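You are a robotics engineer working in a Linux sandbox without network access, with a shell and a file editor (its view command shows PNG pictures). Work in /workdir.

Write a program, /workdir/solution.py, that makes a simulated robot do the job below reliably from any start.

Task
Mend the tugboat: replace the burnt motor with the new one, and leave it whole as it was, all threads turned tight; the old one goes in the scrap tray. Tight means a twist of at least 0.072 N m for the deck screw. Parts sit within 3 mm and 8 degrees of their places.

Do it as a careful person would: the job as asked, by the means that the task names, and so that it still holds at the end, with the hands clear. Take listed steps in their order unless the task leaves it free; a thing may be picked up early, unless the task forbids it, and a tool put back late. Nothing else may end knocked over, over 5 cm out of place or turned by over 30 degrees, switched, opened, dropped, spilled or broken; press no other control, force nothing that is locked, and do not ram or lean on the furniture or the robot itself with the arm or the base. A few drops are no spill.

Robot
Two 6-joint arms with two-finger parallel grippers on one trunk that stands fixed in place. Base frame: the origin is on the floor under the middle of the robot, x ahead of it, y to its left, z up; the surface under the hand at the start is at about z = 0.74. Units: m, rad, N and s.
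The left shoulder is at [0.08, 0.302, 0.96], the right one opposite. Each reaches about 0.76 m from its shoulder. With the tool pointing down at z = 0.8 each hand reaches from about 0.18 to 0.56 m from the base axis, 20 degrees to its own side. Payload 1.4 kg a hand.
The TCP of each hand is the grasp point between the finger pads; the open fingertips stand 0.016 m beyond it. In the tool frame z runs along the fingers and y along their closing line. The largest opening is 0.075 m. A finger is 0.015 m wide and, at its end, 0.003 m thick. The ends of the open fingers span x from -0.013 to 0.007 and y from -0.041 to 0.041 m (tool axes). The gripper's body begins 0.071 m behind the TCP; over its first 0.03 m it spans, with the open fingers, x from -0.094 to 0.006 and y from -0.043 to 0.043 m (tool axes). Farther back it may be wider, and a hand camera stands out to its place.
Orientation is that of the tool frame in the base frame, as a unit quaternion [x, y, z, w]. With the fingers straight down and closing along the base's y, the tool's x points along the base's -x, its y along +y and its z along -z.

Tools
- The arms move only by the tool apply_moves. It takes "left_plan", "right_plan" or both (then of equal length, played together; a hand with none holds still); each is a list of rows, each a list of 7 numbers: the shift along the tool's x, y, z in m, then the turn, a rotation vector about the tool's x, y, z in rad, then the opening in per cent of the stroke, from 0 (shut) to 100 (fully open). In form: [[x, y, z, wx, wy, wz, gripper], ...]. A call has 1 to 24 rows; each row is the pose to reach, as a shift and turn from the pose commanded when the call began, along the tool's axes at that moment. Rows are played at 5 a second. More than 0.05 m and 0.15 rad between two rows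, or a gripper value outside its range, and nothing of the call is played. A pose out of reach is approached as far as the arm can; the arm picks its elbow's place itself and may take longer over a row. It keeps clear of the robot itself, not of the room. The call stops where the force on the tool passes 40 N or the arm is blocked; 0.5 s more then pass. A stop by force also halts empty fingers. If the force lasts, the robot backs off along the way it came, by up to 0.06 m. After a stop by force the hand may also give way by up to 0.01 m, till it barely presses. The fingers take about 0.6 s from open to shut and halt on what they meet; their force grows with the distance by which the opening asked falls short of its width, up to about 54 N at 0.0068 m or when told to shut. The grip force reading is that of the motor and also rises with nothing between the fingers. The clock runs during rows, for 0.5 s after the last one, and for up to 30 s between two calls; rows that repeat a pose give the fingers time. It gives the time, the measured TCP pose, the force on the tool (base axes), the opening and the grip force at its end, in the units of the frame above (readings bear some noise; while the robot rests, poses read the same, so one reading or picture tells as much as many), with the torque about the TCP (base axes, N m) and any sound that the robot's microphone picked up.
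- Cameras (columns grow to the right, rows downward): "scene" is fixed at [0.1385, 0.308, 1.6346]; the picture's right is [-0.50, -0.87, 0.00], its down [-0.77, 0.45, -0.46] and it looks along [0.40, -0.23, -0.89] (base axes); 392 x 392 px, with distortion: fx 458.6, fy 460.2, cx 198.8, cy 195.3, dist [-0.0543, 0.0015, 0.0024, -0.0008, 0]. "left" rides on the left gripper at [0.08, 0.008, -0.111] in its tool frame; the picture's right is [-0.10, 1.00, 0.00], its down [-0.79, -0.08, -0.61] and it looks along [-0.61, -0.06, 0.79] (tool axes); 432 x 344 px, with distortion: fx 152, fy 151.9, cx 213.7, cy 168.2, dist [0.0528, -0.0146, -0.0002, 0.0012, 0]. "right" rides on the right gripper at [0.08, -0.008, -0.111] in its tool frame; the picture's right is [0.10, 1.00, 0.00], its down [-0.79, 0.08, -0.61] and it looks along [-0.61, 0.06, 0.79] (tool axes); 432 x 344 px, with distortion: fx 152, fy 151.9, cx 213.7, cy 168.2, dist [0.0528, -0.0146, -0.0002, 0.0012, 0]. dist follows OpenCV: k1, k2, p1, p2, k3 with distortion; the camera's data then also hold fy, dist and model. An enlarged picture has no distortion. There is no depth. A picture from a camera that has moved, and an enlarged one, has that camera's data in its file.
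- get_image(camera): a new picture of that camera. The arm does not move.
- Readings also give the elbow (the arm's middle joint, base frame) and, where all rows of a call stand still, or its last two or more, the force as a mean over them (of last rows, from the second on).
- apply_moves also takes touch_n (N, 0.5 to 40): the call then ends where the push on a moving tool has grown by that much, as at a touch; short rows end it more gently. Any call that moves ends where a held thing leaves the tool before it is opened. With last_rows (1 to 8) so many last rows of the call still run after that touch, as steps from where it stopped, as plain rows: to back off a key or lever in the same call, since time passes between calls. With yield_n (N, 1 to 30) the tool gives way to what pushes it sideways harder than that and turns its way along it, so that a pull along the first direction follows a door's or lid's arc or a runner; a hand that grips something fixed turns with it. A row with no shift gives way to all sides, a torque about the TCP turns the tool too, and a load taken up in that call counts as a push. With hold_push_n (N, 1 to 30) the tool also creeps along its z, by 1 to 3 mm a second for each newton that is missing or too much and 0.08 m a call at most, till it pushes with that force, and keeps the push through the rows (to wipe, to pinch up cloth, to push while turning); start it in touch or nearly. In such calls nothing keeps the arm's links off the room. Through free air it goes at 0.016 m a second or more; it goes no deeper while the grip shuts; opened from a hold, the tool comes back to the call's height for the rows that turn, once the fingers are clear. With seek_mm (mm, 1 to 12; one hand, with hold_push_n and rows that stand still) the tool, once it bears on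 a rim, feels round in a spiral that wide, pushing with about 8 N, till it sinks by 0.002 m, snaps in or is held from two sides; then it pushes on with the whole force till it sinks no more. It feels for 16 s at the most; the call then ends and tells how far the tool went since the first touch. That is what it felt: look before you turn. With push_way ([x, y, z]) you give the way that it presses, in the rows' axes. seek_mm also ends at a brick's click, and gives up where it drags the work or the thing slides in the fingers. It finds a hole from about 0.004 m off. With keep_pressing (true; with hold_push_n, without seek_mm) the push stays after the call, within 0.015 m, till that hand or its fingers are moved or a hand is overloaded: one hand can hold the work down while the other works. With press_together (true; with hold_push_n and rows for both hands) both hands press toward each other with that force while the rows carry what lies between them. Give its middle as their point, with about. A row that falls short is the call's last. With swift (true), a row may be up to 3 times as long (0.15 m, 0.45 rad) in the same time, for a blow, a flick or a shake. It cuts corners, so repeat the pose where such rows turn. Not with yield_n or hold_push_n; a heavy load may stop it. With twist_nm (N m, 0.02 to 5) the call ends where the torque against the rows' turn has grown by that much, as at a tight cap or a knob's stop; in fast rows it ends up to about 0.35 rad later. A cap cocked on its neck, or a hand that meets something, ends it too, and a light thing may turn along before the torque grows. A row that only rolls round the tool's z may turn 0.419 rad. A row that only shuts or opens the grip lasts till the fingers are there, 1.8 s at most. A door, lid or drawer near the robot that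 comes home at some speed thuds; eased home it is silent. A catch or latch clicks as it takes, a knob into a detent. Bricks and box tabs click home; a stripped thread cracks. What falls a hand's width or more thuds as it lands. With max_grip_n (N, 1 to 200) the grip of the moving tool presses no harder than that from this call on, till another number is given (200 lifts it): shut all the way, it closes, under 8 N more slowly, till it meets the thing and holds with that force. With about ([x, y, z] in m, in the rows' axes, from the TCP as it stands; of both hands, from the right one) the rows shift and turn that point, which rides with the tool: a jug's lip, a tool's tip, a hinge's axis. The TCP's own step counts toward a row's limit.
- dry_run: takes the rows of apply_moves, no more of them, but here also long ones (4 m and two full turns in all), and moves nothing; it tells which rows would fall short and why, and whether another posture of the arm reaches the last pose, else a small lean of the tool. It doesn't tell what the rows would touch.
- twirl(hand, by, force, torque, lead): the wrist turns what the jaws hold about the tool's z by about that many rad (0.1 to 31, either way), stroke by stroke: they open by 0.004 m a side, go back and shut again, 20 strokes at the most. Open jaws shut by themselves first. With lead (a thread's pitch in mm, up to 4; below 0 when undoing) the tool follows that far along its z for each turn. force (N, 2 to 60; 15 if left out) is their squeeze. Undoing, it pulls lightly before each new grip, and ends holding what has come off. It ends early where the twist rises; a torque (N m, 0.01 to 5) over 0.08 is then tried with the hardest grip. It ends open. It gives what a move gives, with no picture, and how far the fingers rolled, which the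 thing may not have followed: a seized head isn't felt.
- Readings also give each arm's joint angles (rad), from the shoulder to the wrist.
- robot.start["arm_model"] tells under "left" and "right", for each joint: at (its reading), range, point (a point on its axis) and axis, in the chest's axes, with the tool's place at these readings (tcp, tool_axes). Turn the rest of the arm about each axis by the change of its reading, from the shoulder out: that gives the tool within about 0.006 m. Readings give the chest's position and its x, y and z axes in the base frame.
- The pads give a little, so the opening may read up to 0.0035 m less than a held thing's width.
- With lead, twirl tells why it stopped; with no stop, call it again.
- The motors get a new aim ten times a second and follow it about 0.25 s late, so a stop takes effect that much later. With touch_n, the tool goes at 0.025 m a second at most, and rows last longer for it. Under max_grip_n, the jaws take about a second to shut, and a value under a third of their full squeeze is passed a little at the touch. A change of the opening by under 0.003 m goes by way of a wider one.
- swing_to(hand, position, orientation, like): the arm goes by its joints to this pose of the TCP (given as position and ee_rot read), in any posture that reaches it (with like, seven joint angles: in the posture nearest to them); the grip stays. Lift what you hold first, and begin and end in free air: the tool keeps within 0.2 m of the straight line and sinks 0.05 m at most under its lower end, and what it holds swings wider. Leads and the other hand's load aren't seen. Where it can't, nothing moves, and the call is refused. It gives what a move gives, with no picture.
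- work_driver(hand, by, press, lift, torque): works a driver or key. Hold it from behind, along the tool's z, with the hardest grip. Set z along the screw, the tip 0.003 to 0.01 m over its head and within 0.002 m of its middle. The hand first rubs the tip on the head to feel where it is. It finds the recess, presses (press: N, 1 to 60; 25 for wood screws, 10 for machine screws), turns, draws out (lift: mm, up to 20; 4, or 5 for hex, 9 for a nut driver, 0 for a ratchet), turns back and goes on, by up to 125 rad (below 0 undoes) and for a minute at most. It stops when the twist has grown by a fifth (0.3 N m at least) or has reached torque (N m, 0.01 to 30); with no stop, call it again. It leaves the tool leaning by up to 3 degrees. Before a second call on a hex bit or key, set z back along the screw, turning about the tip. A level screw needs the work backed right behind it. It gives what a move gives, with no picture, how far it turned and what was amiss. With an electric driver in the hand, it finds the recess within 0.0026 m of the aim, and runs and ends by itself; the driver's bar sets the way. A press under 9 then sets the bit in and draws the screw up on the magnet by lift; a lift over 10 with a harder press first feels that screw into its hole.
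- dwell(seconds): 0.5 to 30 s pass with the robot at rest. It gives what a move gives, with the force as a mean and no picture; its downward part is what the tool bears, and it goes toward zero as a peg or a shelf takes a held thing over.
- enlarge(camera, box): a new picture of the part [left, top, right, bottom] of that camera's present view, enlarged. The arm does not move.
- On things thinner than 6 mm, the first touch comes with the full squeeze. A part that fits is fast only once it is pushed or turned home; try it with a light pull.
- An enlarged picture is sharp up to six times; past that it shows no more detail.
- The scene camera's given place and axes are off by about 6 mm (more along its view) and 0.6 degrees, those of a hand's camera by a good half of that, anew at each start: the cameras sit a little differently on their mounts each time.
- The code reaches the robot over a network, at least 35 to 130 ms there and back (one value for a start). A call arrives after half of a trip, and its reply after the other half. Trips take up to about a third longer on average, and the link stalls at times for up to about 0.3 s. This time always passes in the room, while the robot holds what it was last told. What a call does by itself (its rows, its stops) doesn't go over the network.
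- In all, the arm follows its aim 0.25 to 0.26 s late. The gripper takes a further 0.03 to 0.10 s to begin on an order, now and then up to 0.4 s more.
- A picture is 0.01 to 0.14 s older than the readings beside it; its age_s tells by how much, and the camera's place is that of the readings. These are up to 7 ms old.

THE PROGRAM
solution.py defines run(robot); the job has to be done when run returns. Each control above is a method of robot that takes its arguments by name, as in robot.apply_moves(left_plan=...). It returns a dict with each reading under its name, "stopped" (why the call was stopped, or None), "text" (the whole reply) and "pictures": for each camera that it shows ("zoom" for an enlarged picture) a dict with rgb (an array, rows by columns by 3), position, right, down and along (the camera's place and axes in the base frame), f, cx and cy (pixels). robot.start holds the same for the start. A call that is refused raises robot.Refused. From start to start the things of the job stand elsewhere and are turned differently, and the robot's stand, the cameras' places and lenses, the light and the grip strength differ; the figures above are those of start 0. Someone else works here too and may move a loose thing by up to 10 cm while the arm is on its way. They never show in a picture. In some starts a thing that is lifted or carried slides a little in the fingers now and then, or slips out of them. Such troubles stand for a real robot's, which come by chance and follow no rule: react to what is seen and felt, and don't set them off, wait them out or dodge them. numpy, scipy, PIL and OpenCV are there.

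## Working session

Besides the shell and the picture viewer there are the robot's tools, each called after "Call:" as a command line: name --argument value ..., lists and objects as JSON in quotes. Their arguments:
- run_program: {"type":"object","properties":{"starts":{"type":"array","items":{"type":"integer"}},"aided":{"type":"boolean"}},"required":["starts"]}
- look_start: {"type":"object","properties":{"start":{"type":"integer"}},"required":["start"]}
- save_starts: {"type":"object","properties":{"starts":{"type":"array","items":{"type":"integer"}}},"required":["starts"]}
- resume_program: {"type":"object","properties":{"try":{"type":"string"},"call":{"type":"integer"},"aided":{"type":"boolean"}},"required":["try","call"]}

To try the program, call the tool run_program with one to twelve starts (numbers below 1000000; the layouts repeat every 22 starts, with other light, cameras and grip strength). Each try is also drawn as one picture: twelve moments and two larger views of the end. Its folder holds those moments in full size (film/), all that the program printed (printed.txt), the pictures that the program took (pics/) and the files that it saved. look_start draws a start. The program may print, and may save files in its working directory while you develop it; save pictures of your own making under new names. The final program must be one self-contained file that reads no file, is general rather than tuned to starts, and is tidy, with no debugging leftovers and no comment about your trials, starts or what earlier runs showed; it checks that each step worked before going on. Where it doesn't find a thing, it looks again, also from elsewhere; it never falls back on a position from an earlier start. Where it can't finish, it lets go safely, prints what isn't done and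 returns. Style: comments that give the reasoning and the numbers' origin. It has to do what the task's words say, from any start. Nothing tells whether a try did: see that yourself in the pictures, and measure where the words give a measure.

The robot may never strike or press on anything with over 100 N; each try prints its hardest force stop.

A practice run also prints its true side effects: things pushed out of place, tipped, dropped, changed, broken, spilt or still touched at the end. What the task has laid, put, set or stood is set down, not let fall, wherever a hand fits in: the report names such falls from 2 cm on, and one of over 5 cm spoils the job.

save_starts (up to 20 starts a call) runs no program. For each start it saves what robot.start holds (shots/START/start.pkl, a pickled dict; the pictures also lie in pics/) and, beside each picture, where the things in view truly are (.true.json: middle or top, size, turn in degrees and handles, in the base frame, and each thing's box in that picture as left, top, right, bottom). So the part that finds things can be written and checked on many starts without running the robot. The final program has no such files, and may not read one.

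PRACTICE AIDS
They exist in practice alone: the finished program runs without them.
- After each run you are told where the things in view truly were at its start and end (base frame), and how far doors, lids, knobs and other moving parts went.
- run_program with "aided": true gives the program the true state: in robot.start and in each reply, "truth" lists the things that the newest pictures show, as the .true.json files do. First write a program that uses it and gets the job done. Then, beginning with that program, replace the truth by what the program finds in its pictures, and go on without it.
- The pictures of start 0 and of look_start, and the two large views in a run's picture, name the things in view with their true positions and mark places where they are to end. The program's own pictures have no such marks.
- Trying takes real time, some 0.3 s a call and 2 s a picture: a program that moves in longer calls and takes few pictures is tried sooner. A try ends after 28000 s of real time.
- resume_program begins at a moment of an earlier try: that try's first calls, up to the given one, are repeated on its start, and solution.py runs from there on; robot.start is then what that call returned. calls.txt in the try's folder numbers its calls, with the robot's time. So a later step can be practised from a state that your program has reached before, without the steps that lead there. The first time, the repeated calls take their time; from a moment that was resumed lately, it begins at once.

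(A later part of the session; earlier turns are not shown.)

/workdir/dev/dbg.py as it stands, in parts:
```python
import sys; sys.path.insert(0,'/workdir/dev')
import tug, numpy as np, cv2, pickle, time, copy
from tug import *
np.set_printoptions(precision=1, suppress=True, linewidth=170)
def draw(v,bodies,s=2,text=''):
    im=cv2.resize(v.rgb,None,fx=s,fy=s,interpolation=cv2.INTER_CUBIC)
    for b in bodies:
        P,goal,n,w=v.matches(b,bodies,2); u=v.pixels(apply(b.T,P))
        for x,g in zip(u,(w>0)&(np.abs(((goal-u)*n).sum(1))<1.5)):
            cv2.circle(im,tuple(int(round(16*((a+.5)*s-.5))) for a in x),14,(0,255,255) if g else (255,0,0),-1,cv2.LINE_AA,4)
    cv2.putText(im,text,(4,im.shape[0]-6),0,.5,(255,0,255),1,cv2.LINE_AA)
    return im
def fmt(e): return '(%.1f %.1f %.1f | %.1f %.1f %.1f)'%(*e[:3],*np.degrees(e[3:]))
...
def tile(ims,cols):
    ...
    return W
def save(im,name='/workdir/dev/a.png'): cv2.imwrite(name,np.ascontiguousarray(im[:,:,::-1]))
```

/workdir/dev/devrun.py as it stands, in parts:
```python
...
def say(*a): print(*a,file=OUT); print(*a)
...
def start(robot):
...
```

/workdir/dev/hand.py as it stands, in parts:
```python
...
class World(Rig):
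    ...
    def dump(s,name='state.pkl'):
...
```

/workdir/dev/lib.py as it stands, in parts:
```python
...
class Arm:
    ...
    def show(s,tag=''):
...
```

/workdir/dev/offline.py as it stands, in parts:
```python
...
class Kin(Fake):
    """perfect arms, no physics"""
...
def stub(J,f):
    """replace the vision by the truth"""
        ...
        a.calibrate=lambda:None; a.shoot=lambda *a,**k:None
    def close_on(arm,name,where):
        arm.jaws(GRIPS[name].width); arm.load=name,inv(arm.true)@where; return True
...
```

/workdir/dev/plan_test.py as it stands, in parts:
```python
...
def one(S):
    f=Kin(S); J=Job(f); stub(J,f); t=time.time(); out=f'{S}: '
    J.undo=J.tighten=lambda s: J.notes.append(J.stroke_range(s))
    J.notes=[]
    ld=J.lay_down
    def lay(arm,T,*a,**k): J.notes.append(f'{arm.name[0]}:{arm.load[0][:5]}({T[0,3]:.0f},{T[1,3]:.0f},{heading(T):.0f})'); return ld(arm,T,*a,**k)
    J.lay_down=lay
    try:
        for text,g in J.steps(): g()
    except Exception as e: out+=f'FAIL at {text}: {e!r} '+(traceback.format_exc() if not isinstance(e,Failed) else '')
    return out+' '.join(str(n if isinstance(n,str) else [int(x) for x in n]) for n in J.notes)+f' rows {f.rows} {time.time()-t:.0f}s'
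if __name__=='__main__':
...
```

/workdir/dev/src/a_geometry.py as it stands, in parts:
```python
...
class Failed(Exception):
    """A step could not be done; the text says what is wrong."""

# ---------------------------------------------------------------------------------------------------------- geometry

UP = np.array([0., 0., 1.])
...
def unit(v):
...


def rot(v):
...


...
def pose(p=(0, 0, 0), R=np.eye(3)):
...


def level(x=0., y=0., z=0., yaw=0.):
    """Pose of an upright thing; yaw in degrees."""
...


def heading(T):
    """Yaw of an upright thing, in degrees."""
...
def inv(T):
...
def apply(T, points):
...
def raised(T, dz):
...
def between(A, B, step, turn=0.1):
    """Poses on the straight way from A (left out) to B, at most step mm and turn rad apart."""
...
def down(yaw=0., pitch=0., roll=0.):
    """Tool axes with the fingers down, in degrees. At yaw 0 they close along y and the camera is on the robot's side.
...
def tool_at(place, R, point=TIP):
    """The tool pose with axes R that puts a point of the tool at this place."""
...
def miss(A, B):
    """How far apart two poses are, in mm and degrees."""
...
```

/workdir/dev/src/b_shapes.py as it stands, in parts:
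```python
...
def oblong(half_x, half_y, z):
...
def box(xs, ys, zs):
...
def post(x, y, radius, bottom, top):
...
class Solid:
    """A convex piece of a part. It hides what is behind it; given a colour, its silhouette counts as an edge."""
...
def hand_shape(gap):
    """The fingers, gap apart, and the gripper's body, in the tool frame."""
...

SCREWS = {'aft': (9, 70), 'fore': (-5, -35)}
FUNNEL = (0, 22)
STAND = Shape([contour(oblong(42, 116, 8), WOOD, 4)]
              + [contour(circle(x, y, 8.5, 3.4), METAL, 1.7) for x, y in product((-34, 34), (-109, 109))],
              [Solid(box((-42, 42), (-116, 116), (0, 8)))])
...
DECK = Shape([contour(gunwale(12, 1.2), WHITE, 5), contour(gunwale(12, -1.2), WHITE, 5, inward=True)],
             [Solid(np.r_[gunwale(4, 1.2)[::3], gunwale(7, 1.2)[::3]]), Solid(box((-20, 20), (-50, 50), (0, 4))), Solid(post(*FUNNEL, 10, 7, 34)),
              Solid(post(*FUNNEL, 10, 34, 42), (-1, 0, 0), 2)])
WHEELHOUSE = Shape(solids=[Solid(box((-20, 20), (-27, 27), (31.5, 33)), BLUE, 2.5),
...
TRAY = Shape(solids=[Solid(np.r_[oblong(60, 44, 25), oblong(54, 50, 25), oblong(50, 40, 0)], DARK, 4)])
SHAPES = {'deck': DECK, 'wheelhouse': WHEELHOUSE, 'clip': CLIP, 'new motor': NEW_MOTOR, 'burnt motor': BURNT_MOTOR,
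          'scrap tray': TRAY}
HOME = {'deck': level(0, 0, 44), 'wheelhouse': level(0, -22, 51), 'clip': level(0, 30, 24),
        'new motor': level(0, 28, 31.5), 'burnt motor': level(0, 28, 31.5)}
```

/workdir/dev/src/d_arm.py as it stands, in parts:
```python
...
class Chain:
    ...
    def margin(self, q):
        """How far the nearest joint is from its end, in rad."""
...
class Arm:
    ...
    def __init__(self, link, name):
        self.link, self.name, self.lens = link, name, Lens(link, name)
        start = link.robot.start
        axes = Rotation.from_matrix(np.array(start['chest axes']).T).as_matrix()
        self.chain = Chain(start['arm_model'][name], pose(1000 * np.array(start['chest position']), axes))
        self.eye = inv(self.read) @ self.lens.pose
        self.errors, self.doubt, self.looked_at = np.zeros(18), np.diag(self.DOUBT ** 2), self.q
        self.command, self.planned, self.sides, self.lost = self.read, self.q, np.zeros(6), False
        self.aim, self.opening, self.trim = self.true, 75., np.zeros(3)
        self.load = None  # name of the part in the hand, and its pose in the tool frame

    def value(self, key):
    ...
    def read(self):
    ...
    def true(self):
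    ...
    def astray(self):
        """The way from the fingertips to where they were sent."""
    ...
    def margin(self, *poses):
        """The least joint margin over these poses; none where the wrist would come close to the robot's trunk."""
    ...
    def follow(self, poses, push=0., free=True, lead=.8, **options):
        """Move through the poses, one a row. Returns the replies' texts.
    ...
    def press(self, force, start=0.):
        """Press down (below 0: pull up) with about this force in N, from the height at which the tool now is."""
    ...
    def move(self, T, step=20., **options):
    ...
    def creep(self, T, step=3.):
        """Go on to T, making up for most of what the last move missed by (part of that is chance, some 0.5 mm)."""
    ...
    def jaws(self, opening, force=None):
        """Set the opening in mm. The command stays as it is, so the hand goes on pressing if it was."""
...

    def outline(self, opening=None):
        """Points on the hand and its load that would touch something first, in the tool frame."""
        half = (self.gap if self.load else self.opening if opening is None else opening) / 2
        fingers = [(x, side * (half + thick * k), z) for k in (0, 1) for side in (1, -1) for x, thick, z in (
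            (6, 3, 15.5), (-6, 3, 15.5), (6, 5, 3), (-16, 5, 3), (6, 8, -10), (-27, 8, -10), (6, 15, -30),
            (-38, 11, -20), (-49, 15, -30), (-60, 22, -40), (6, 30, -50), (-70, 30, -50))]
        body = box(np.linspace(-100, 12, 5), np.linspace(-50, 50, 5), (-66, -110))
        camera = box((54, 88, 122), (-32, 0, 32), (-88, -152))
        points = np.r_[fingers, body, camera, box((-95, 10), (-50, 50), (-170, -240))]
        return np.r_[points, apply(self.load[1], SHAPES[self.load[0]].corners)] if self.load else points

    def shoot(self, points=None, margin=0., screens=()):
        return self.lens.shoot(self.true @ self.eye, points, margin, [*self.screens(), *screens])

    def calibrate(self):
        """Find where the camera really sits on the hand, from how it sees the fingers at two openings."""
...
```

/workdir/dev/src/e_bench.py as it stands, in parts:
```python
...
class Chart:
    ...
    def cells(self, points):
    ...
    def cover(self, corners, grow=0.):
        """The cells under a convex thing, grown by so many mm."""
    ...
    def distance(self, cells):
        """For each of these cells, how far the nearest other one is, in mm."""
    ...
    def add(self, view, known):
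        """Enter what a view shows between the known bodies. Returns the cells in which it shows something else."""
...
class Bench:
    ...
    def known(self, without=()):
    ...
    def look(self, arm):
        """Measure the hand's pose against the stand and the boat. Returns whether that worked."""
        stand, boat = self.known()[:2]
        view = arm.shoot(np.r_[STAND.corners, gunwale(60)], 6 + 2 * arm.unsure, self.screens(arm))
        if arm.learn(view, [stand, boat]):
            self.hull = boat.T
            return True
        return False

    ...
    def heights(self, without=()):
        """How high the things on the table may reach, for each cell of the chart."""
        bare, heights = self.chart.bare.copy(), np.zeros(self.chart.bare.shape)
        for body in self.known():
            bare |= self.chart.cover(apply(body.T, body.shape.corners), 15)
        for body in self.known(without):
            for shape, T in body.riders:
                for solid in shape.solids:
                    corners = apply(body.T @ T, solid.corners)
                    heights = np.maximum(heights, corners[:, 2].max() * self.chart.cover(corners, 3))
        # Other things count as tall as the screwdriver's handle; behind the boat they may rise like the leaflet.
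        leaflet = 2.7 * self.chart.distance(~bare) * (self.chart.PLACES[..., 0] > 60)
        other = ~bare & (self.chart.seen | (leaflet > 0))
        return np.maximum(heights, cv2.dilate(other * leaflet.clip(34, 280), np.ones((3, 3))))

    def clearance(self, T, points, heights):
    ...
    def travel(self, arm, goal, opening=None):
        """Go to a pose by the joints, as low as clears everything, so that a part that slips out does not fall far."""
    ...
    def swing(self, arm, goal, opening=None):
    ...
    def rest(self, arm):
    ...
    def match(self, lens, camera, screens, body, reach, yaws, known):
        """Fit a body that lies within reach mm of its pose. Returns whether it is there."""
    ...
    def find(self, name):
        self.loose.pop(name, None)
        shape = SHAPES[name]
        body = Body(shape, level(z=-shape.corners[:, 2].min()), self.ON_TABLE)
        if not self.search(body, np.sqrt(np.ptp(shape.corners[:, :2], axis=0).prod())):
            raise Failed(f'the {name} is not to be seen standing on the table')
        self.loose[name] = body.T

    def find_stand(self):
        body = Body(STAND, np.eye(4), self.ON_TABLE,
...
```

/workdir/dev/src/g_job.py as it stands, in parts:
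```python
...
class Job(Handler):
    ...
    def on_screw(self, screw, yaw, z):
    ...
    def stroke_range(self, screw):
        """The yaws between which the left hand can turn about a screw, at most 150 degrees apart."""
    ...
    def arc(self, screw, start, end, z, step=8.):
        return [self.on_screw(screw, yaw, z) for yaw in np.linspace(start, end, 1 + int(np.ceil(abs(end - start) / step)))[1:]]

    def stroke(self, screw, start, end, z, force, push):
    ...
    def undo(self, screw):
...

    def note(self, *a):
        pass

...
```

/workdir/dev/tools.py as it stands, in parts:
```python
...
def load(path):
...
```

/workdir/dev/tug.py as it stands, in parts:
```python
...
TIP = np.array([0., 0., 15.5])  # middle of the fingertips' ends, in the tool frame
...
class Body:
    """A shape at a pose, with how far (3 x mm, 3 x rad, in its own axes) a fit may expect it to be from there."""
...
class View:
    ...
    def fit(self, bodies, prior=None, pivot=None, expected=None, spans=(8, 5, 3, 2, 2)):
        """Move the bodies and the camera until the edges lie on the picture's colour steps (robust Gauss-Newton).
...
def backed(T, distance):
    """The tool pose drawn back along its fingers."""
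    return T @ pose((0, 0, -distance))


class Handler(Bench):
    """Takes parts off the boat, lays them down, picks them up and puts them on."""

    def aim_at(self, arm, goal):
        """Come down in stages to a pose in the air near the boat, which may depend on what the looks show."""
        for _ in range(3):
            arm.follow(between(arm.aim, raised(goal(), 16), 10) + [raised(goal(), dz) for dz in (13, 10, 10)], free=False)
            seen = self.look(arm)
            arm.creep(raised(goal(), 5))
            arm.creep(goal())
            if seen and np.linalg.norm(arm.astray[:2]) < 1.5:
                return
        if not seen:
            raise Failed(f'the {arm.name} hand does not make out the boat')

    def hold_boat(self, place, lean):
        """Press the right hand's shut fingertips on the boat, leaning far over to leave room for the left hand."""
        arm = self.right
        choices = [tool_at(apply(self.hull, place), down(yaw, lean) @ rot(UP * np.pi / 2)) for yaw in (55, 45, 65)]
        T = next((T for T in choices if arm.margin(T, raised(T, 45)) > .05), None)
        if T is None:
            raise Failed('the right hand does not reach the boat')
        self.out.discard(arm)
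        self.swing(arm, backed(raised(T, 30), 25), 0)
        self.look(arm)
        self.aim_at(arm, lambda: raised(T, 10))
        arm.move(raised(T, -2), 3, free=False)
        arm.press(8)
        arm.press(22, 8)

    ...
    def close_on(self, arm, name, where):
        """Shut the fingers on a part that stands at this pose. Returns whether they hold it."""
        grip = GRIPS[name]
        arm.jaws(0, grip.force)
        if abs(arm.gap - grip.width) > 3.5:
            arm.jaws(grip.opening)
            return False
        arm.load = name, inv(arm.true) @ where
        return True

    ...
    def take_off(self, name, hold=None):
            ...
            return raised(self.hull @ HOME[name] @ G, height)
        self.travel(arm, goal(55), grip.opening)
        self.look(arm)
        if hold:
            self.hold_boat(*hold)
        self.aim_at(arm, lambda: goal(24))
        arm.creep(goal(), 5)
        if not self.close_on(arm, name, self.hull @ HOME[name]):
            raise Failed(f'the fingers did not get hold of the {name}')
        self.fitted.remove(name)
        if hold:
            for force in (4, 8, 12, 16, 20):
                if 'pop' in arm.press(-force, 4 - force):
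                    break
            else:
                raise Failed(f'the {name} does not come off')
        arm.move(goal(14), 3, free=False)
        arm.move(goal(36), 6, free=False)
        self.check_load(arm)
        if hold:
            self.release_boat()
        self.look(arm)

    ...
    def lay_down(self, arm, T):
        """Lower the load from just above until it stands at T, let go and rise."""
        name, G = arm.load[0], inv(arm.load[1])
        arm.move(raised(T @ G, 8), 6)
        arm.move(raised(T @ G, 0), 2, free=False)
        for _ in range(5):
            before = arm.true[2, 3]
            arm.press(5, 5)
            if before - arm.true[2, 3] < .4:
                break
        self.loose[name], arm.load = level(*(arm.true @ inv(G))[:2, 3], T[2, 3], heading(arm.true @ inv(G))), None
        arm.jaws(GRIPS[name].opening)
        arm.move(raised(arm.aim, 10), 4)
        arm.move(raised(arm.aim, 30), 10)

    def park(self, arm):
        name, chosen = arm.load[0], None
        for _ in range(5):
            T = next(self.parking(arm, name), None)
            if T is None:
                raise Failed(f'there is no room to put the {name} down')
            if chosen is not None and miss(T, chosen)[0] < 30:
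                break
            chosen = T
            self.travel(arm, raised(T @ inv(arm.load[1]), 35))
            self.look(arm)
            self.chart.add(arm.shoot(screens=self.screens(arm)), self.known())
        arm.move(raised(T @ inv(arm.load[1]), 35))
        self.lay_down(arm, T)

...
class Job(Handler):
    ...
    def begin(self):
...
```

View /workdir/dev/a.png

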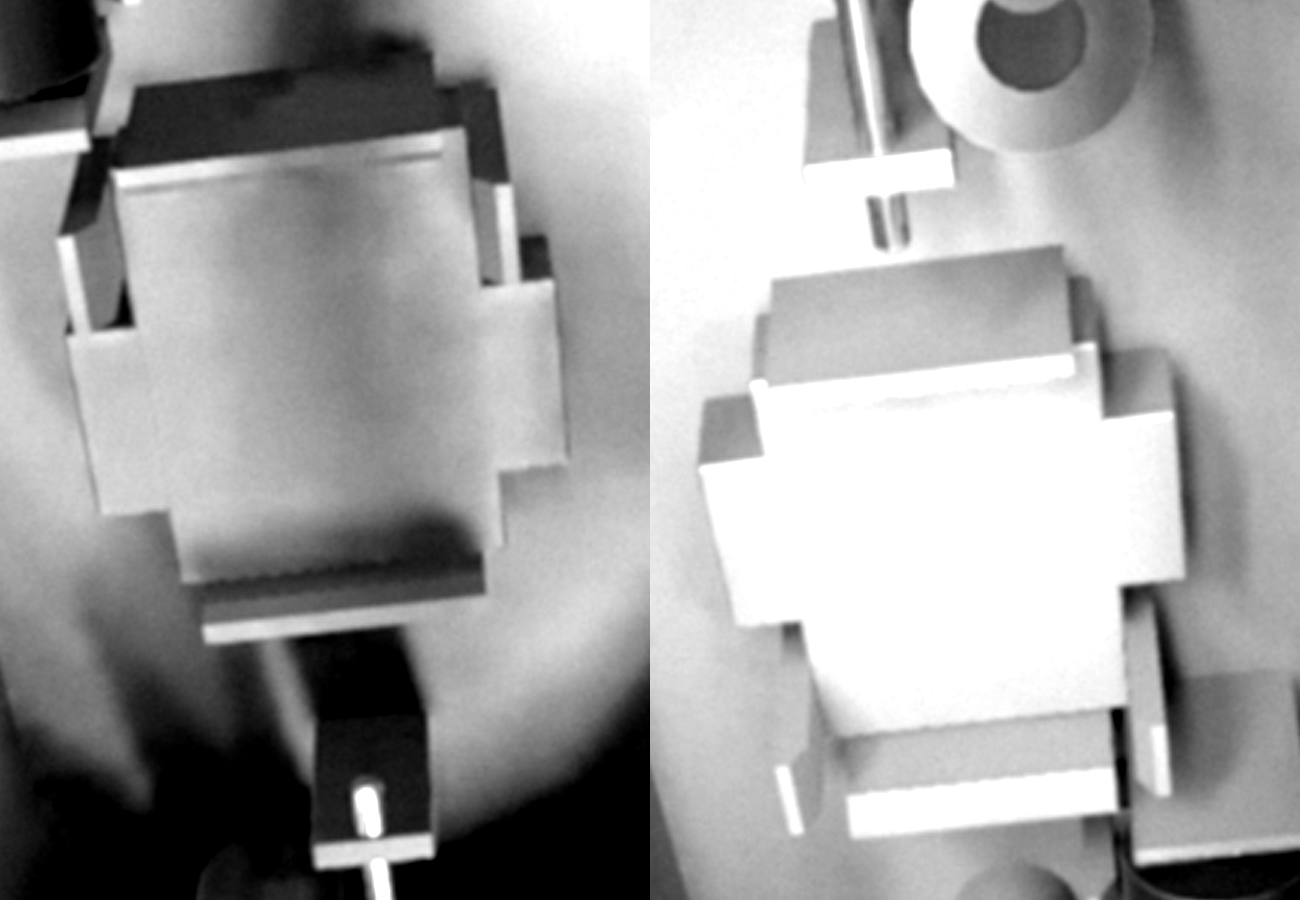

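```bash
cd /workdir/dev/src; python3 - <<'EOF'
s=open('d_arm.py').read()
a=s.index('    def outline(self, opening=None):'); b=s.index('    def shoot(self, points=None')
s=s[:a]+'''    def outline(self):
        """Points on the hand and its load that would touch something first, in the tool frame."""
        if self.load:
            return np.r_[hand_points(self.gap), apply(self.load[1], SHAPES[self.load[0]].corners)]
        return hand_points(self.opening)

'''+s[b:]
s=s.replace('''        self.load = None  # name of the part in the hand, and its pose in the tool frame
''','''        self.load, self.grip = None, None  # the part in the hand (name, pose in the tool frame), and how it is held
''')
open('d_arm.py','w').write(s)
s=open('b_shapes.py').read()
s=s.replace('''SCREWS = {''','''def hand_points(gap):
    """The corners of the fingers, the gripper's body, the camera and the wrist, in the tool frame."""
    fingers = [(x, side * (gap / 2 + thick * k), z) for k in (0, 1) for side in (1, -1) for x, thick, z in (
        (6, 3, 15.5), (-6, 3, 15.5), (6, 5, 3), (-16, 5, 3), (6, 8, -10), (-27, 8, -10), (6, 15, -30),
        (-38, 11, -20), (-49, 15, -30), (-60, 22, -40), (6, 30, -50), (-70, 30, -50))]
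    return np.r_[fingers, box(np.linspace(-100, 12, 5), np.linspace(-50, 50, 5), (-66, -110)),
                 box((54, 88, 122), (-32, 0, 32), (-88, -152)), box((-95, 10), (-50, 50), (-170, -240))]


SCREWS = {''',1)
s=s.replace('''Solid(box((-20, 20), (-50, 50), (0, 4))), Solid(post(*FUNNEL, 10, 7, 34)),
              Solid(''','''Solid(box((-20, 20), (-50, 50), (0, 4))),
              Solid(post(*FUNNEL, 10, 7, 34)), Solid(''')
s=s.replace('''SHAPES = {''','''TRAY_FLOOR = oblong(48, 38, 4)
SHAPES = {''')
open('b_shapes.py','w').write(s)
s=open('e_bench.py').read()
s=s.replace('''6 + 2 * arm.unsure, self.screens(arm))
        if arm.learn''','''6 + 2 * arm.unsure, self.screens(arm) + others)
        if arm.learn''').replace("        stand, boat = self.known()[:2]\n","        stand, boat, *others = self.known()\n")
s=s.replace('''                    heights = np.maximum(heights, corners[:, 2].max() * self.chart.cover(corners, 3))
''','''                    top = corners[:, 2].max() * self.chart.cover(corners, 3)
                    if shape is TRAY:
                        top[self.chart.cover(apply(body.T, TRAY_FLOOR))] = TRAY_FLOOR[0, 2]
                    heights = np.maximum(heights, top)
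''')
s=s.replace('''        self.loose.pop(name, None)
        shape = SHAPES[name]
''','''        shape, before = SHAPES[name], self.loose.pop(name, np.eye(4))
''').replace('''        self.loose[name] = body.T

    def find_stand''','''        turned = name in ('wheelhouse', 'clip') and abs(heading(inv(before) @ body.T)) > 90  # their ends look alike
        self.loose[name] = body.T @ level(yaw=180 * turned)

    def locate(self, arm, name, reach):
        """Measure a loose thing afresh with a hand's camera. Returns whether it is within reach mm of where it was."""
        T = self.loose[name]
        body = Body(SHAPES[name], level(*T[:3, 3], heading(T)), (8, 8, 2, .02, .02, .2))
        screens = arm.screens() + self.screens(arm)
        if not self.match(arm.lens, arm.true @ arm.eye, screens, body, reach, range(-16, 17, 8), self.known([name])):
            return False
        self.loose[name] = body.T
        return True

    def find_stand''')
open('e_bench.py','w').write(s)
s=open('a_geometry.py').read()
s=s.replace('''# ---------------------------------------------------------------------------------------------------------- geometry''','''class Slipped(Failed):
    """A part has left the fingers."""


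# ---------------------------------------------------------------------------------------------------------- geometry''')
open('a_geometry.py','w').write(s)
EOF
cat > f_parts.py <<'EOF'

# ------------------------------------------------------------------------------------------------- handling the parts

class Grip:
    """One way to hold a part: the fingertips' place on it, the hand's yaw and pitch, and its width there."""

    def __init__(self, place, yaw, pitch, width, opening, force, in_boat=True):
        self.place, self.width, self.opening, self.force, self.in_boat = place, width, opening, force, in_boat
        self.pose = tool_at(place, down(yaw, pitch))  # of the tool, in the part's frame


def motor_grips():
    """Across the can, aft of the cradle's tabs, or (on the table only) from end to end. The tips clear the ground."""
    for pitch, yaw in product((0, -10, 10, 20, -20, 30, 38), (90, -90, 0, 180)):
        z = -4 + 4 * abs(np.sin(np.radians(pitch)))
        if yaw % 180:
            yield Grip((0, 4, z), yaw, pitch, 19.5, 32, 25, -10 <= pitch <= 20 if yaw == 90 else 10 <= pitch <= 30)
        else:
            yield Grip((0, 5.5, z), yaw, pitch, 37.5, 52, 15, False)


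# The first grips of the snap-fit parts leave room for the right hand on the bow.
GRIPS = {'wheelhouse': [Grip((0, -10, 17), yaw, pitch, 39, 54, 30)
                        for yaw, pitch in product((90, -90), (-20, -10, -30, 0, 15, 30))],
         'deck': [Grip((*FUNNEL, 23), yaw, pitch, 20, 36, 30)
                  for yaw, pitch in product((0, -30, 30, -60, 60, 90, -90), (20, 30, 5))],
         'clip': [Grip((0, 0, 9), yaw, pitch, 26.4, 36, 20) for yaw, pitch in product((90, -90), (0, -10, 10, 20))],
         'new motor': list(motor_grips()), 'burnt motor': list(motor_grips())}


def backed(T, distance):
    """The tool pose drawn back along its fingers."""
    return T @ pose((0, 0, -distance))


class Handler(Bench):
    """Takes parts off the boat, lays them down, picks them up and puts them on."""
    HOVER = 50  # above a part's grip or seat: where the hand arrives, clear of everything on the boat

    def aim_at(self, arm, goal):
        """Come down in stages to a pose in the air near the boat, which may depend on what the looks show."""
        for _ in range(3):
            way = between(arm.aim, raised(goal(), 16), 10) + [raised(goal(), dz) for dz in (13, 10, 10)]
            arm.follow(way, free=False)
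            seen = self.look(arm)
            arm.creep(raised(goal(), 5))
            arm.creep(goal())
            if seen and np.linalg.norm(arm.astray[:2]) < 1.5:
                return
        if not seen:
            raise Failed(f'the {arm.name} hand does not make out the boat')

    def hold_boat(self, place, lean):
        """Press the right hand's shut fingertips on the boat, leaning far over to leave room for the left hand."""
        arm = self.right
        choices = [tool_at(apply(self.hull, place), down(yaw, lean) @ rot(UP * np.pi / 2)) for yaw in (55, 45, 65)]
        T = next((T for T in choices if arm.margin(T, raised(T, 45)) > .05), None)
        if T is None:
            raise Failed('the right hand does not reach the boat')
        self.out.discard(arm)
        self.swing(arm, backed(raised(T, 30), 25), 0)
        self.look(arm)
        self.aim_at(arm, lambda: raised(T, 10))
        arm.move(raised(T, -2), 3, free=False)
        arm.press(8)
        arm.press(22, 8)
        return T

    def release_boat(self, T):
        self.right.follow([raised(T, dz) for dz in (0, 5, 10, 17)] + [backed(raised(T, 25), d) for d in (0, 12, 25)])
        self.rest(self.right)

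    def close_on(self, arm, name, grip, where):
        """Shut the fingers on a part that stands at this pose. Returns whether they hold it."""
        arm.jaws(0, grip.force)
        if abs(arm.gap - grip.width) > 3.5:
            arm.jaws(grip.opening)
            return False
        T = inv(arm.true) @ where
        T[1, 3] -= apply(T, grip.place)[1]  # the fingers have brought it to their middle
        arm.load, arm.grip = (name, T), grip
        return True

    def check_load(self, arm, measure=True):
        """Make sure that the part is still in the fingers, and measure how it sits there."""
        name, T = arm.load
        if abs(arm.gap - arm.grip.width) > 3.5:
            arm.load = None
            raise Slipped(f'the {name} has slipped out of the fingers')
        if measure:
            body = Body(SHAPES[name], T, (1.5, 1.5, 1.5, .04, .04, .06))
            view = arm.lens.shoot(arm.eye, apply(T, body.shape.corners), 10, [Body(hand_shape(arm.gap), np.eye(4))])
            view.fit([body], spans=(14, 9, 6, 4, 3, 2))
            if body.share > .5:
                arm.load = name, body.T

    def rise(self, arm, height=30):
        arm.follow([raised(arm.aim, dz) for dz in (3, 6, 10, 15, *np.linspace(22, height, 3), height)])

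    # Choosing grips and places

    def ease(self, arm, grip, T, heights=None):
        """The arm's joint margin for a part at T, or -1 if the hand would touch something there."""
        tool = T @ grip.pose
        if heights is not None and self.clearance(tool, hand_points(grip.opening), heights) < 0:
            return -1
        return arm.margin(tool, raised(tool, self.HOVER))

    def home_ways(self, name):
        """The grips with which the left hand can work on a part at its place in the boat."""
        ways = [(self.left, grip) for grip in GRIPS[name] if grip.in_boat]
        ways = [way for way in ways if self.ease(*way, HOME[name]) > .03]
        if not ways:
            raise Failed(f'the left hand does not reach the place of the {name}')
        return ways

    def takers(self, name, T, ways):
        """Those of the ways in which a loose part at T can be taken; those with a well bent arm come first."""
        heights = self.heights([name])
        eases = [self.ease(*way, T, heights) for way in ways]
        return [ways[k] for k in sorted(range(len(ways)), key=lambda k: -min(eases[k], .2)) if eases[k] > .05]

    def parking(self, name, arm, grip, ways):
        """A pose on the bare mat, near the boat, where this arm and grip can lay a part for one of the ways."""
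        shape, heights, free = SHAPES[name], self.heights([name]), self.chart.bare.copy()
        for body in self.known([name]):
            free &= ~self.chart.cover(apply(body.T, body.shape.corners), 0 if body.shape is STAND else 22)
        room = self.chart.distance(free)
        points = np.r_[shape.corners, box((-18, 0, 18), (-18, 0, 18), (0,)) + grip.place]
        turns = range(-150, 181, 30) if 'motor' in name else (0, 20, -20, 45, -45, 90, -90)
        spots = [(np.hypot(x + 40, y - 40) + abs(turn), x, y, turn)
                 for x, y, turn in product(range(-190, 150, 16), range(-300, 250, 16), turns)
                 if room[self.chart.cells(np.array([x, y]))] > 20]
        for _, x, y, turn in sorted(spots):
            T = level(x, y, -shape.corners[:, 2].min(), turn)
            if (room[self.chart.cells(apply(T, points))].min() > 14 and self.ease(arm, grip, T, heights) > .12
                    and any(self.ease(*way, T, heights) > .12 for way in ways)):
                return T
        return None

    def tray_spot(self, arm, grip):
        """A pose in the scrap tray, as near its middle as may be, where this arm and grip can lay the burnt motor."""
        tray, heights = self.loose['scrap tray'], self.heights(['burnt motor'])
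        inward = unit((apply(inv(self.link.stand), arm.chain.points[0]) - tray[:3, 3]) * [1, 1, 0])
        for shift, turn in product((0, 16), range(0, 360, 20)):
            T = level(*(tray[:2, 3] + shift * inward[:2]), TRAY_FLOOR[0, 2] + 7.5, turn)
            if self.ease(arm, grip, T, heights) > .08:
                return T
        return None

    # On the table

    def lay_down(self, arm, T):
        """Lower the load from just above until it stands at T, let go and rise."""
        name, G = arm.load[0], inv(arm.load[1])
        arm.follow(between(arm.aim, raised(T @ G, 9), 7) + between(raised(T @ G, 9), T @ G, 2), free=False)
        for _ in range(5):
            before = arm.true[2, 3]
            arm.press(5, 5)
            if before - arm.true[2, 3] < .6:
                break
        self.check_load(arm, False)
        self.loose[name], arm.load = level(*(arm.true @ inv(G))[:2, 3], T[2, 3], heading(arm.true @ inv(G))), None
        arm.jaws(arm.grip.opening)
        self.rise(arm, 36)

    def park(self, arm, ways):
        """Lay the load on the mat, where it can be taken again in one of these ways."""
        name, chosen = arm.load[0], None
        for _ in range(5):
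            T = self.parking(name, arm, arm.grip, ways)
            if T is None:
                raise Failed(f'there is no room to put the {name} down')
            if chosen is not None and miss(T, chosen)[0] < 35 and miss(T, chosen)[1] < 25:
                break
            chosen = T
            self.travel(arm, raised(T @ inv(arm.load[1]), 35))
            self.check_load(arm, False)
            self.look(arm)
            self.chart.add(arm.shoot(screens=self.screens(arm)), self.known())
        arm.move(raised(T @ inv(arm.load[1]), 35))
        self.lay_down(arm, T)

    def pick_up(self, name, arm, grip):
        """Take a loose part, unless it turns out to lie elsewhere; then its new place is noted."""
        def goal(height=0):
            return raised(self.loose[name] @ grip.pose, height)
        self.travel(arm, goal(self.HOVER), grip.opening)
        self.look(arm)
        if not self.locate(arm, name, 16):
            return self.find(name)
        if self.ease(arm, grip, self.loose[name], self.heights([name])) < .02:
            return None
        arm.move(goal(36), 8)
        arm.creep(goal(26))
        if not self.locate(arm, name, 6):
            return self.find(name)
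        arm.creep(goal(14))
        arm.creep(goal())
        if self.close_on(arm, name, grip, self.loose[name]):
            del self.loose[name]
        self.rise(arm, 36)
        return self.check_load(arm) if arm.load else self.find(name)

    def fetch(self, name, wanted):
        """Get a part into a hand in one of the ways that wanted() lists, laying it elsewhere first if need be."""
        for _ in range(10):
            ways, arm = wanted(), next((arm for arm in (self.left, self.right) if arm.load), None)
            if arm and (arm, arm.grip) in ways:
                return arm
            if arm:
                self.park(arm, ways)
                continue
            way = next(iter(self.takers(name, self.loose[name], ways)), None)
            if way is None:
                others = self.takers(name, self.loose[name], list(product((self.left, self.right), GRIPS[name])))
                way = next((way for way in others if self.parking(name, *way, ways) is not None), None)
            if way is None:
                raise Failed(f'neither hand can take the {name} where it lies')
            self.pick_up(name, *way)
        raise Failed(f'the {name} could not be picked up')

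    def scrap(self):
        """Lay the burnt motor in the scrap tray; where the left hand does not reach that, the right one takes over."""
        def wanted():
            holder = [(arm, arm.grip) for arm in (self.left, self.right) if arm.load]
            return ([way for way in holder if self.tray_spot(*way) is not None]
                    or [way for way in product((self.left, self.right), GRIPS['burnt motor'])
                        if way[1].width < 30 and self.tray_spot(*way) is not None])
        for _ in range(5):
            arm = self.fetch('burnt motor', wanted)
            T = self.tray_spot(arm, arm.grip)
            self.travel(arm, raised(T @ inv(arm.load[1]), 40))
            self.check_load(arm, False)
            before = self.loose['scrap tray']
            self.look(arm)
            if not self.locate(arm, 'scrap tray', 16):
                self.find('scrap tray')
            elif miss(before, self.loose['scrap tray'])[0] < 8:
                return self.lay_down(arm, pose(self.loose['scrap tray'][:3, 3] - before[:3, 3]) @ T)
        raise Failed('the scrap tray does not stay where it is')

    # On the boat

    def take_off(self, name, hold=None):
        """Pull a part straight up off the boat with the left hand; hold says where the right one keeps the boat."""
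        arm, grip = self.home_ways(name)[0]

        def goal(height=0):
            return raised(self.hull @ HOME[name] @ grip.pose, height)
        self.travel(arm, goal(self.HOVER), grip.opening)
        self.look(arm)
        held = hold and self.hold_boat(*hold)
        self.aim_at(arm, lambda: goal(24))
        arm.creep(goal(), 5)
        if not self.close_on(arm, name, grip, self.hull @ HOME[name]):
            raise Failed(f'the fingers did not get hold of the {name}')
        self.fitted.remove(name)
        if hold:
            for force in (8, 12, 16, 20):
                if 'pop' in arm.press(-force, 4 - force):
                    break
            else:
                raise Failed(f'the {name} does not come off')
        arm.follow(between(arm.aim, goal(14), 3) + [goal(height) for height in (19, 25, 31, 38, 38)], free=False)
        if hold:
            self.release_boat(held)
        self.check_load(arm)
        self.look(arm)

    def offset(self, arm, name):
        """How far a part on the boat is from its place, in mm and degrees, by a hand's camera."""
        stand, boat = self.known()[:2]
        body = Body(SHAPES[name], self.hull @ HOME[name], (2, 2, 2, .08, .08, .08))
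        view = arm.shoot(apply(body.T, body.shape.corners), 12, [*self.screens(arm), stand, boat])
        view.fit([body], spans=(14, 9, 6, 4, 3, 2))
        return miss(body.T, self.hull @ HOME[name]) if body.share > .45 else (np.inf, np.inf)

    def put_on(self, name, clear, force):
        """Lower the load into its place from clear mm above it, press it home with this force, and let go."""
        arm = self.left

        def goal(height=0):
            return raised(self.hull @ HOME[name], height) @ inv(arm.load[1])
        self.travel(arm, goal(self.HOVER - 5))
        self.look(arm)
        self.check_load(arm)
        self.aim_at(arm, lambda: goal(clear + 3))
        arm.creep(goal(clear - 3), 2)
        arm.move(goal(), 2, free=False)
        self.note('down', name)
        heard = ''
        for push in range(4, force + 1, 4):
            heard += arm.press(push, push - 4)
            self.note('pressed', name)
            if 'click' in heard:
                break
        arm.load = None
        arm.jaws(arm.grip.opening)
        self.rise(arm, 40)
        self.look(arm)
        self.note('offset', name, self.offset(arm, name))
        self.fitted.add(name)
EOF
python3 - <<'EOF'
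s=open('g_job.py').read()
a=s.index('    def note(')
s=s[:a]+'''    def remove(self, name, hold=None):
        self.take_off(name, hold)
        self.park(self.left, [(self.left, self.left.grip)])

    def install(self, name, clear, force):
        self.fetch(name, lambda: self.home_ways(name))
        self.put_on(name, clear, force)

    def note(self, *a):
        pass

    def steps(self):
        return [('find the boat, the tray and the new motor', self.begin),
                ('take the wheelhouse off', lambda: self.remove('wheelhouse', ((0, -57, 52), 55))),
                ('undo the aft screw', lambda: self.undo('aft')),
                ('undo the fore screw', lambda: self.undo('fore')),
                ('take the deck off', lambda: self.remove('deck')),
                ('take the clip off', lambda: self.remove('clip', ((-2, -31, 50), 62))),
                ('put the burnt motor in the scrap tray', lambda: (self.take_off('burnt motor'), self.scrap())),
                ('put the new motor in', lambda: self.install('new motor', 10, 8)),
                ('put the clip on', lambda: self.install('clip', 16, 24)),
                ('put the deck on', lambda: self.install('deck', 16, 8)),
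                ]
'''
s=s.replace("""        return [self.on_screw(screw, yaw, z) for yaw in np.linspace(start, end, 1 + int(np.ceil(abs(end - start) / step)))[1:]]
""","""        count = int(np.ceil(abs(end - start) / step))
        return [self.on_screw(screw, yaw, z) for yaw in np.linspace(start, end, 1 + count)[1:]]
""")
open('g_job.py','w').write(s)
s=open('../offline.py').read()
a=s.index("    def close_on(arm")
s=s[:a]+'''    def close_on(arm,name,grip,where):
        arm.jaws(grip.width); arm.load,arm.grip=(name,inv(arm.true)@where),grip; return True
    J.close_on=close_on
    J.offset=lambda *a:(0,0)
    for a in(J.left,J.right): a.press=lambda *a,**k:'pop click'
'''
open('../offline.py','w').write(s)
s=open('../plan_test.py').read()
s=s.replace("    J.lay_down=lay\n","""    J.lay_down=lay
    pu=J.pick_up
    def pick(name,arm,grip): J.notes.append(f'{arm.name[0]}^{name[:5]}{GRIPS[name].index(grip)}'); return pu(name,arm,grip)
    J.pick_up=pick
""").replace("J.notes.append(J.stroke_range(s))","J.stroke_range(s)").replace("Pool(4)","Pool(2)")
open('../plan_test.py','w').write(s)
EOF
cd ..; ./build.sh; time OMP_NUM_THREADS=1 python3 plan_test.py
```

```text
0: l:wheel(-94,36,0) l:deck(-190,36,0) l:clip(-78,116,0) l:burnt(65,-204,120) l^new m0 l^clip0 l^deck2 rows 1120 4s
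1: FAIL at put the new motor in: Failed('neither hand can take the new motor where it lies') l:wheel(-94,36,0) l:deck(-190,36,0) l:clip(-78,116,0) l:burnt(-14,148,0) l^burnt21 l:burnt(59,-216,60) rows 812 12s
2: l:wheel(-94,36,0) l:deck(-190,84,0) l:clip(-78,116,0) l:burnt(-94,-108,-30) r^burnt0 r:burnt(51,-215,40) l^new m0 l^clip0 l^deck0 rows 1265 21s
3: l:wheel(-94,36,0) l:deck(98,36,0) l:clip(-78,116,0) l:burnt(-94,-60,-30) r^burnt0 r:burnt(-8,-246,0) r^new m5 r:new m(-94,-60,30) l^new m9 l^clip1 l^deck0 rows 1357 15s
4: l:wheel(-94,4,0) l:deck(98,36,0) l:clip(-78,148,0) l:burnt(2,148,0) l^burnt21 l:burnt(11,-228,40) l^new m0 l^clip0 l^deck0 rows 1241 10s
5: l:wheel(-94,36,0) l:deck(-190,36,0) l:clip(-78,116,0) l:burnt(-14,148,0) l^burnt4 l:burnt(-13,-199,120) l^new m23 l:new m(-78,-44,90) l^new m9 l^clip0 l^deck0 rows 1361 12s
6: l:wheel(-94,36,0) l:deck(-190,36,0) l:clip(-78,116,0) l:burnt(-14,148,0) l^burnt21 l:burnt(-10,-248,40) l^new m0 l^clip0 l^deck0 rows 1251 14s
7: l:wheel(-94,84,0) l:deck(-190,68,0) l:clip(-46,164,0) l:burnt(-110,196,0) r^burnt24 r:burnt(47,-219,0) l^new m9 l^clip0 l^deck0 rows 1300 15s
8: l:wheel(-94,36,0) l:deck(-190,36,0) l:clip(-78,116,0) l:burnt(-14,148,0) l^burnt25 l:burnt(86,-285,40) l^new m12 l^clip0 l^deck0 rows 1212 13s
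9: l:wheel(-94,36,0) l:deck(98,36,0) l:clip(-78,116,0) l:burnt(-14,148,0) l^burnt21 l:burnt(145,-240,40) l^new m13 l^clip0 l^deck0 rows 1245 14s
10: FAIL at put the new motor in: Failed('neither hand can take the new motor where it lies') l:wheel(-94,36,0) l:deck(-190,36,0) l:clip(-78,116,0) l:burnt(-94,-44,-90) r^burnt12 r:burnt(85,-231,-100) rows 804 19s
11: l:wheel(-94,36,0) l:deck(98,36,0) l:clip(-78,116,0) l:burnt(-14,148,0) l^burnt25 l:burnt(104,-198,60) l^new m21 l^clip0 l^deck0 rows 1237 19s
12: FAIL at put the new motor in: Failed('neither hand can take the new motor where it lies') l:wheel(-94,36,0) l:deck(98,36,0) l:clip(-78,116,0) l:burnt(-174,36,0) r^burnt24 r:burnt(151,-263,-80) rows 834 17s
13: l:wheel(-94,36,0) l:deck(98,36,0) l:clip(-78,116,0) l:burnt(-94,-60,-30) r^burnt0 r:burnt(63,-318,0) l^new m23 l:new m(-78,-44,90) l^new m9 l^clip1 l^deck0 rows 1359 18s
14: FAIL at put the new motor in: Failed('neither hand can take the new motor where it lies') l:wheel(-94,36,0) l:deck(-190,36,0) l:clip(-78,116,0) l:burnt(-14,148,0) l^burnt25 l:burnt(74,-266,40) rows 804 14s
15: l:wheel(-94,36,0) l:deck(98,36,0) l:clip(-78,116,0) l:burnt(-14,148,0) l^burnt21 l:burnt(126,-181,80) l^new m12 l^clip0 l^deck0 rows 1222 14s
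16: l:wheel(-94,36,0) l:deck(98,36,0) l:clip(-78,116,0) l:burnt(-174,36,0) r^burnt20 r:burnt(160,-260,-80) l^new m0 l^clip0 l^deck0 rows 1255 15s
17: l:wheel(-94,36,0) l:deck(-190,36,0) l:clip(-78,116,0) l:burnt(-94,-60,-30) r^burnt8 r:burnt(48,-294,0) l^new m20 l:new m(-94,-60,-30) l^new m0 l^clip0 l^deck0 rows 1326 21s
18: FAIL at put the new motor in: Failed('neither hand can take the new motor where it lies') l:wheel(-94,36,0) l:deck(98,36,0) l:clip(-78,116,0) l:burnt(-14,148,0) l^burnt25 l:burnt(79,-247,40) rows 812 15s
19: FAIL at put the new motor in: Failed('neither hand can take the new motor where it lies') l:wheel(-94,36,0) l:deck(98,36,0) l:clip(-78,116,0) l:burnt(-174,36,0) r^burnt20 r:burnt(126,-295,-120) rows 829 14s
20: FAIL at put the new motor in: Failed('neither hand can take the new motor where it lies') l:wheel(-94,36,0) l:deck(-190,36,0) l:clip(-78,116,0) l:burnt(-14,148,0) l^burnt25 l:burnt(25,-271,40) rows 812 13s
21: l:wheel(-94,116,0) l:deck(98,36,0) l:clip(-94,-44,0) l:burnt(-14,148,0) l^burnt21 l:burnt(67,-201,60) l^new m0 l^clip1 l^deck0 rows 1197 18s
real	2m53.555s
user	5m23.420s
sys	0m2.040s
```

```bash
cd /workdir/dev; cat > t.py <<'EOF'
from dbg import *
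from offline import *
for S in (1,10,12,14,18,19,20):
    f=Kin(S); J=Job(f); stub(J,f); J.begin(); J.fitted=set()
    T=J.loose['new motor']; B=J.link.stand@T; H=J.heights(['new motor'])
    lf=f.truth.get('tugboat leaflet')
    print(S,'at',T[:2,3],'hd %.0f'%heading(T),'base',B[:2,3],'dL %.0f dR %.0f'%tuple(np.linalg.norm(B[:2,3]-a.chain.points[0][:2]) for a in (J.left,J.right)),'tray',J.loose['scrap tray'][:2,3], lf and (1000*np.array(lf['centre'][:2])-J.link.stand[:2,3],lf['yaw']))
    for a in (J.left,J.right):
        for k,g in enumerate(GRIPS['new motor']):
            m0=a.margin(T@g.pose); m=J.ease(a,g,T)
            if m0>0:
                P=hand_points(g.opening); W=apply(T@g.pose,P); c=W[:,2]-H[J.chart.cells(W)]; i=c.argmin()
                print('   ',a.name,k,'yaw',(90,-90,0,180)[k%4],'pitch',(0,-10,10,20,-20,30,38)[k//4],'m %.2f %.2f'%(m0,m),'clear %.0f'%c[i],P[i],W[i])
EOF
python3 t.py
```

```text
1 at [139.    1.5] hd -85 base [654.  177.5] dL 607 dR 762 tray [  59. -216.] None
    left 20 yaw 90 pitch 30 m 0.35 0.23 clear -14 [122. -32. -88.] [-11.  -43.8  34.1]
    left 24 yaw 90 pitch 38 m 0.76 0.72 clear -36 [122. -32. -88.] [-13.5 -44.   12.4]
10 at [151.5 -49. ] hd 175 base [666.5  27. ] dL 665 dR 689 tray [ 100. -227.] None
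12 at [ 115.3 -146.3] hd 117 base [630.3  29.7] dL 631 dR 659 tray [ 151. -263.] None
    left 27 yaw 180 pitch 38 m 0.21 0.03 clear -36 [122. -32. -88.] [  9.4 -20.9  12.4]
    right 25 yaw -90 pitch 38 m 0.19 -0.01 clear 2 [ 6.  16.  15.5] [ 100.3 -136.     2.3]
14 at [132.6 -30.9] hd 50 base [597.6  95.1] dL 575 dR 667 tray [  74. -266.] None
    left 13 yaw -90 pitch 20 m 0.26 0.02 clear 3 [ 6.  16.  15.5] [135.5 -12.4   2.8]
    left 21 yaw -90 pitch 30 m 0.81 0.76 clear -14 [122. -32. -88.] [-11.6  48.4  34.1]
    left 25 yaw -90 pitch 38 m 1.07 1.04 clear -36 [122. -32. -88.] [-13.5  50.   12.4]
18 at [ 150.8 -106.6] hd 53 base [665.8  69.4] dL 648 dR 710 tray [  92. -256.] None
    left 25 yaw -90 pitch 38 m 0.33 0.23 clear -36 [122. -32. -88.] [  0.7 -33.6  12.4]
19 at [168.1 -83. ] hd 1 base [633.1  93. ] dL 609 dR 695 tray [ 126. -295.] None
    left 22 yaw 0 pitch 30 m 0.37 0.26 clear -14 [122.   0. -88.] [ 10.6 -80.2  34.1]
    left 26 yaw 0 pitch 38 m 0.77 0.72 clear -36 [122.   0. -88.] [  8.2 -80.3  12.4]
20 at [157.7 -38.1] hd 108 base [622.7  37.9] dL 621 dR 656 tray [  25. -271.] None
    left 25 yaw -90 pitch 38 m 0.23 0.06 clear -36 [122.   0. -88.] [  1.9 -88.8  12.4]
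    left 27 yaw 180 pitch 38 m 0.06 -1.00 clear 2 [ 6.  26.  15.5] [175.7 -27.3   2.3]
    right 25 yaw -90 pitch 38 m 0.16 -1.00 clear -36 [122.   0. -88.] [  1.9 -88.8  12.4]
```

```bash
cd /workdir; cat > solution.py <<'EOF'
import sys; sys.path.insert(0,'/workdir/dev')
import devrun as D
from dbg import *
def run(robot):
    J=D.start(robot); a=J.left; r=J.right
    for arm in (r,a): J.rest(arm)
    J.find_stand(); a.calibrate(); r.calibrate()
    for p in (10,30):
        J.travel(a,tool_at((-60,110,110),down(-30,p)),10); J.look(a)
    for pitch,roll in ((20,0),(46,0),(54,0),(66,0),(50,25),(50,-25)):
        def at(z): return tool_at((-75,140,z),down(0,pitch,roll))
        a.move(at(150),20); J.look(a)
        R=down(0,pitch,roll); z=max(0,-(R@(np.array([[110,32,-98],[110,-32,-98],[110,32,-130],[110,-32,-130]])-TIP).T)[2].min())+14
        a.move(at(z),12); out=[]
        for k in range(22):
            z-=2; a.follow([at(z)],free=False); out.append((apply(a.true,TIP)[2],a.value('force')[2]))
            if out[-1][1]>14: break
        D.say(pitch,roll,' '.join('%.1f/%.0f'%o for o in out[-9:]),'M',a.value('torque'),'F',a.value('force'))
        if pitch==54:
            r.move(tool_at((-160,-40,60),down(90,45)),25); v=r.shoot(apply(a.true,box((40,130),(-30,30),(-70,-170))),20); save(cv2.resize(v.rgb,None,fx=2,fy=2),'cam.png')
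            pickle.dump((v.rgb,v.f,v.centre,inv(a.true)@v.camera),open('cam.pkl','wb'))
            r.move(tool_at((-160,-200,200),down(40,10)),25)
        a.move(at(z+30),8)
EOF
```

```text
(no output)
```

Call:
run_program --starts '[6]'

```text
start 6: the program ran to its end; ended at 157 s after 139 calls; force stops 0; side effects: none; picture: runs/033_start6/film.png
truly, at the start (base frame, m): tugboat hull middle [0.565, 0.176, 0.775], turned -90.0 degrees; new motor middle [0.481, 0.088, 0.748], turned -73.0 degrees; boat deck middle [0.565, 0.176, 0.805], turned -90.0 degrees; wheelhouse middle [0.565, 0.154, 0.808], turned -90.0 degrees; scrap tray top [0.555, -0.072, 0.744], turned -87.0 degrees; cross screwdriver middle [0.423, -0.049, 0.755], turned -110.0 degrees; scrap tray middle [0.555, -0.072, 0.752], turned -87.0 degrees
truly, at the end (base frame, m): tugboat hull middle [0.565, 0.176, 0.775], turned -90.0 degrees; new motor middle [0.481, 0.088, 0.748], turned -73.0 degrees; boat deck middle [0.565, 0.176, 0.805], turned -90.0 degrees; deck screw middle [0.574, 0.246, 0.789], turned -90.0 degrees; wheelhouse middle [0.565, 0.154, 0.808], turned -90.0 degrees; scrap tray top [0.555, -0.072, 0.744], turned -87.0 degrees; cross screwdriver middle [0.423, -0.049, 0.755], turned -110.0 degrees; screw tray middle [0.675, 0.38, 0.746], turned -90.0 degrees; scrap tray middle [0.555, -0.072, 0.752], turned -87.0 degrees; tugboat leaflet middle [0.853, 0.229, 0.873], turned -96.0 degrees
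20 0 11.5/4 9.7/3 8.1/3 5.4/3 3.9/2 1.7/6 1.3/10 0.9/13 0.4/18 M [-0.06, 0.05, -0.05] F [-9.3, -0.2, 17.6]
46 0 11.4/5 8.7/4 5.9/3 4.7/4 3.9/10 3.0/22 M [0.09, 0.13, 0.06] F [-19.0, -1.6, 22.1]
54 0 16.0/6 15.0/4 12.5/4 10.8/5 8.0/5 6.0/4 4.9/7 4.3/12 4.1/22 M [0.16, 0.23, 0.11] F [-16.7, -0.8, 22.3]
66 0 38.5/5 37.5/6 35.2/5 32.8/4 30.2/5 28.4/6 26.6/6 25.1/6 23.1/6 M [0.02, 0.12, -0.01] F [-0.2, -0.2, 5.7]
50 25 16.9/4 14.7/3 13.2/4 12.5/4 9.7/4 7.1/4 6.8/7 6.5/10 5.9/15 M [0.13, 0.19, 0.08] F [-11.5, 3.9, 15.1]
50 -25 17.2/3 16.0/4 13.8/4 12.0/4 10.2/4 8.0/4 7.0/9 6.4/14 5.8/20 M [-0.15, 0.18, -0.04] F [-16.0, -5.5, 19.7]
```

```bash
cd /workdir/runs/033_start6; grep -E '^ +v[0-9]|!' log.txt | cut -c1-150 | tail -12
```

```text
      v1 50/476 cam (0.0 -0.0 -0.0 | 0.0 -0.0 0.0) body (-266.0 4.3 0.0 | -0.2 -0.0 -144.9)
      v2 72/475 cam (-0.0 0.0 0.0 | 0.0 -0.0 0.0) body (76.8 -145.1 -0.0 | -0.0 0.0 -0.3)
      v3 65/323 cam (-0.0 -0.0 0.0 | -0.0 0.0 -0.0) body (-216.0 -318.1 -0.0 | 0.0 0.0 89.8)
      v4 417/478 cam (0.0 -0.0 0.0 | -0.0 -0.0 -0.0) body (78.2 72.3 -0.2 | 0.5 -0.2 -0.3)
      v5 116/135 84/102 cam (-5.8 -4.3 0.3 | 0.1 0.3 -0.2) body (0.1 0.1 0.0 | -0.0 0.0 0.1)
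      v6 119/142 132/143 cam (-0.5 -0.7 -0.4 | -0.2 0.2 0.0) body (-0.1 0.3 0.0 | -0.0 0.0 0.3)
      v7 120/141 227/236 cam (-1.0 -0.0 -0.2 | -0.1 0.2 -0.0) body (-0.2 -0.1 0.0 | -0.0 0.0 0.2)
      v8 119/144 209/236 cam (-0.8 -0.2 -0.4 | -0.1 0.2 -0.0) body (-0.0 -0.2 -0.0 | 0.0 -0.0 0.1)
      v9 114/139 209/236 cam (0.0 0.7 0.4 | 0.0 0.0 0.1) body (0.0 -0.3 -0.0 | 0.0 -0.0 0.1)
      v10 76/103 181/233 cam (0.2 -0.2 0.3 | -0.0 0.0 0.0) body (0.2 -0.3 -0.0 | 0.0 -0.0 0.1)
      v11 117/144 197/236 cam (-0.4 -1.0 -0.1 | -0.2 0.2 0.0) body (0.0 -0.1 -0.0 | -0.0 -0.0 0.3)
      v12 68/83 149/175 cam (-0.0 0.9 0.8 | 0.2 -0.0 0.2) body (-0.1 0.0 -0.1 | -0.0 -0.1 0.3)
```

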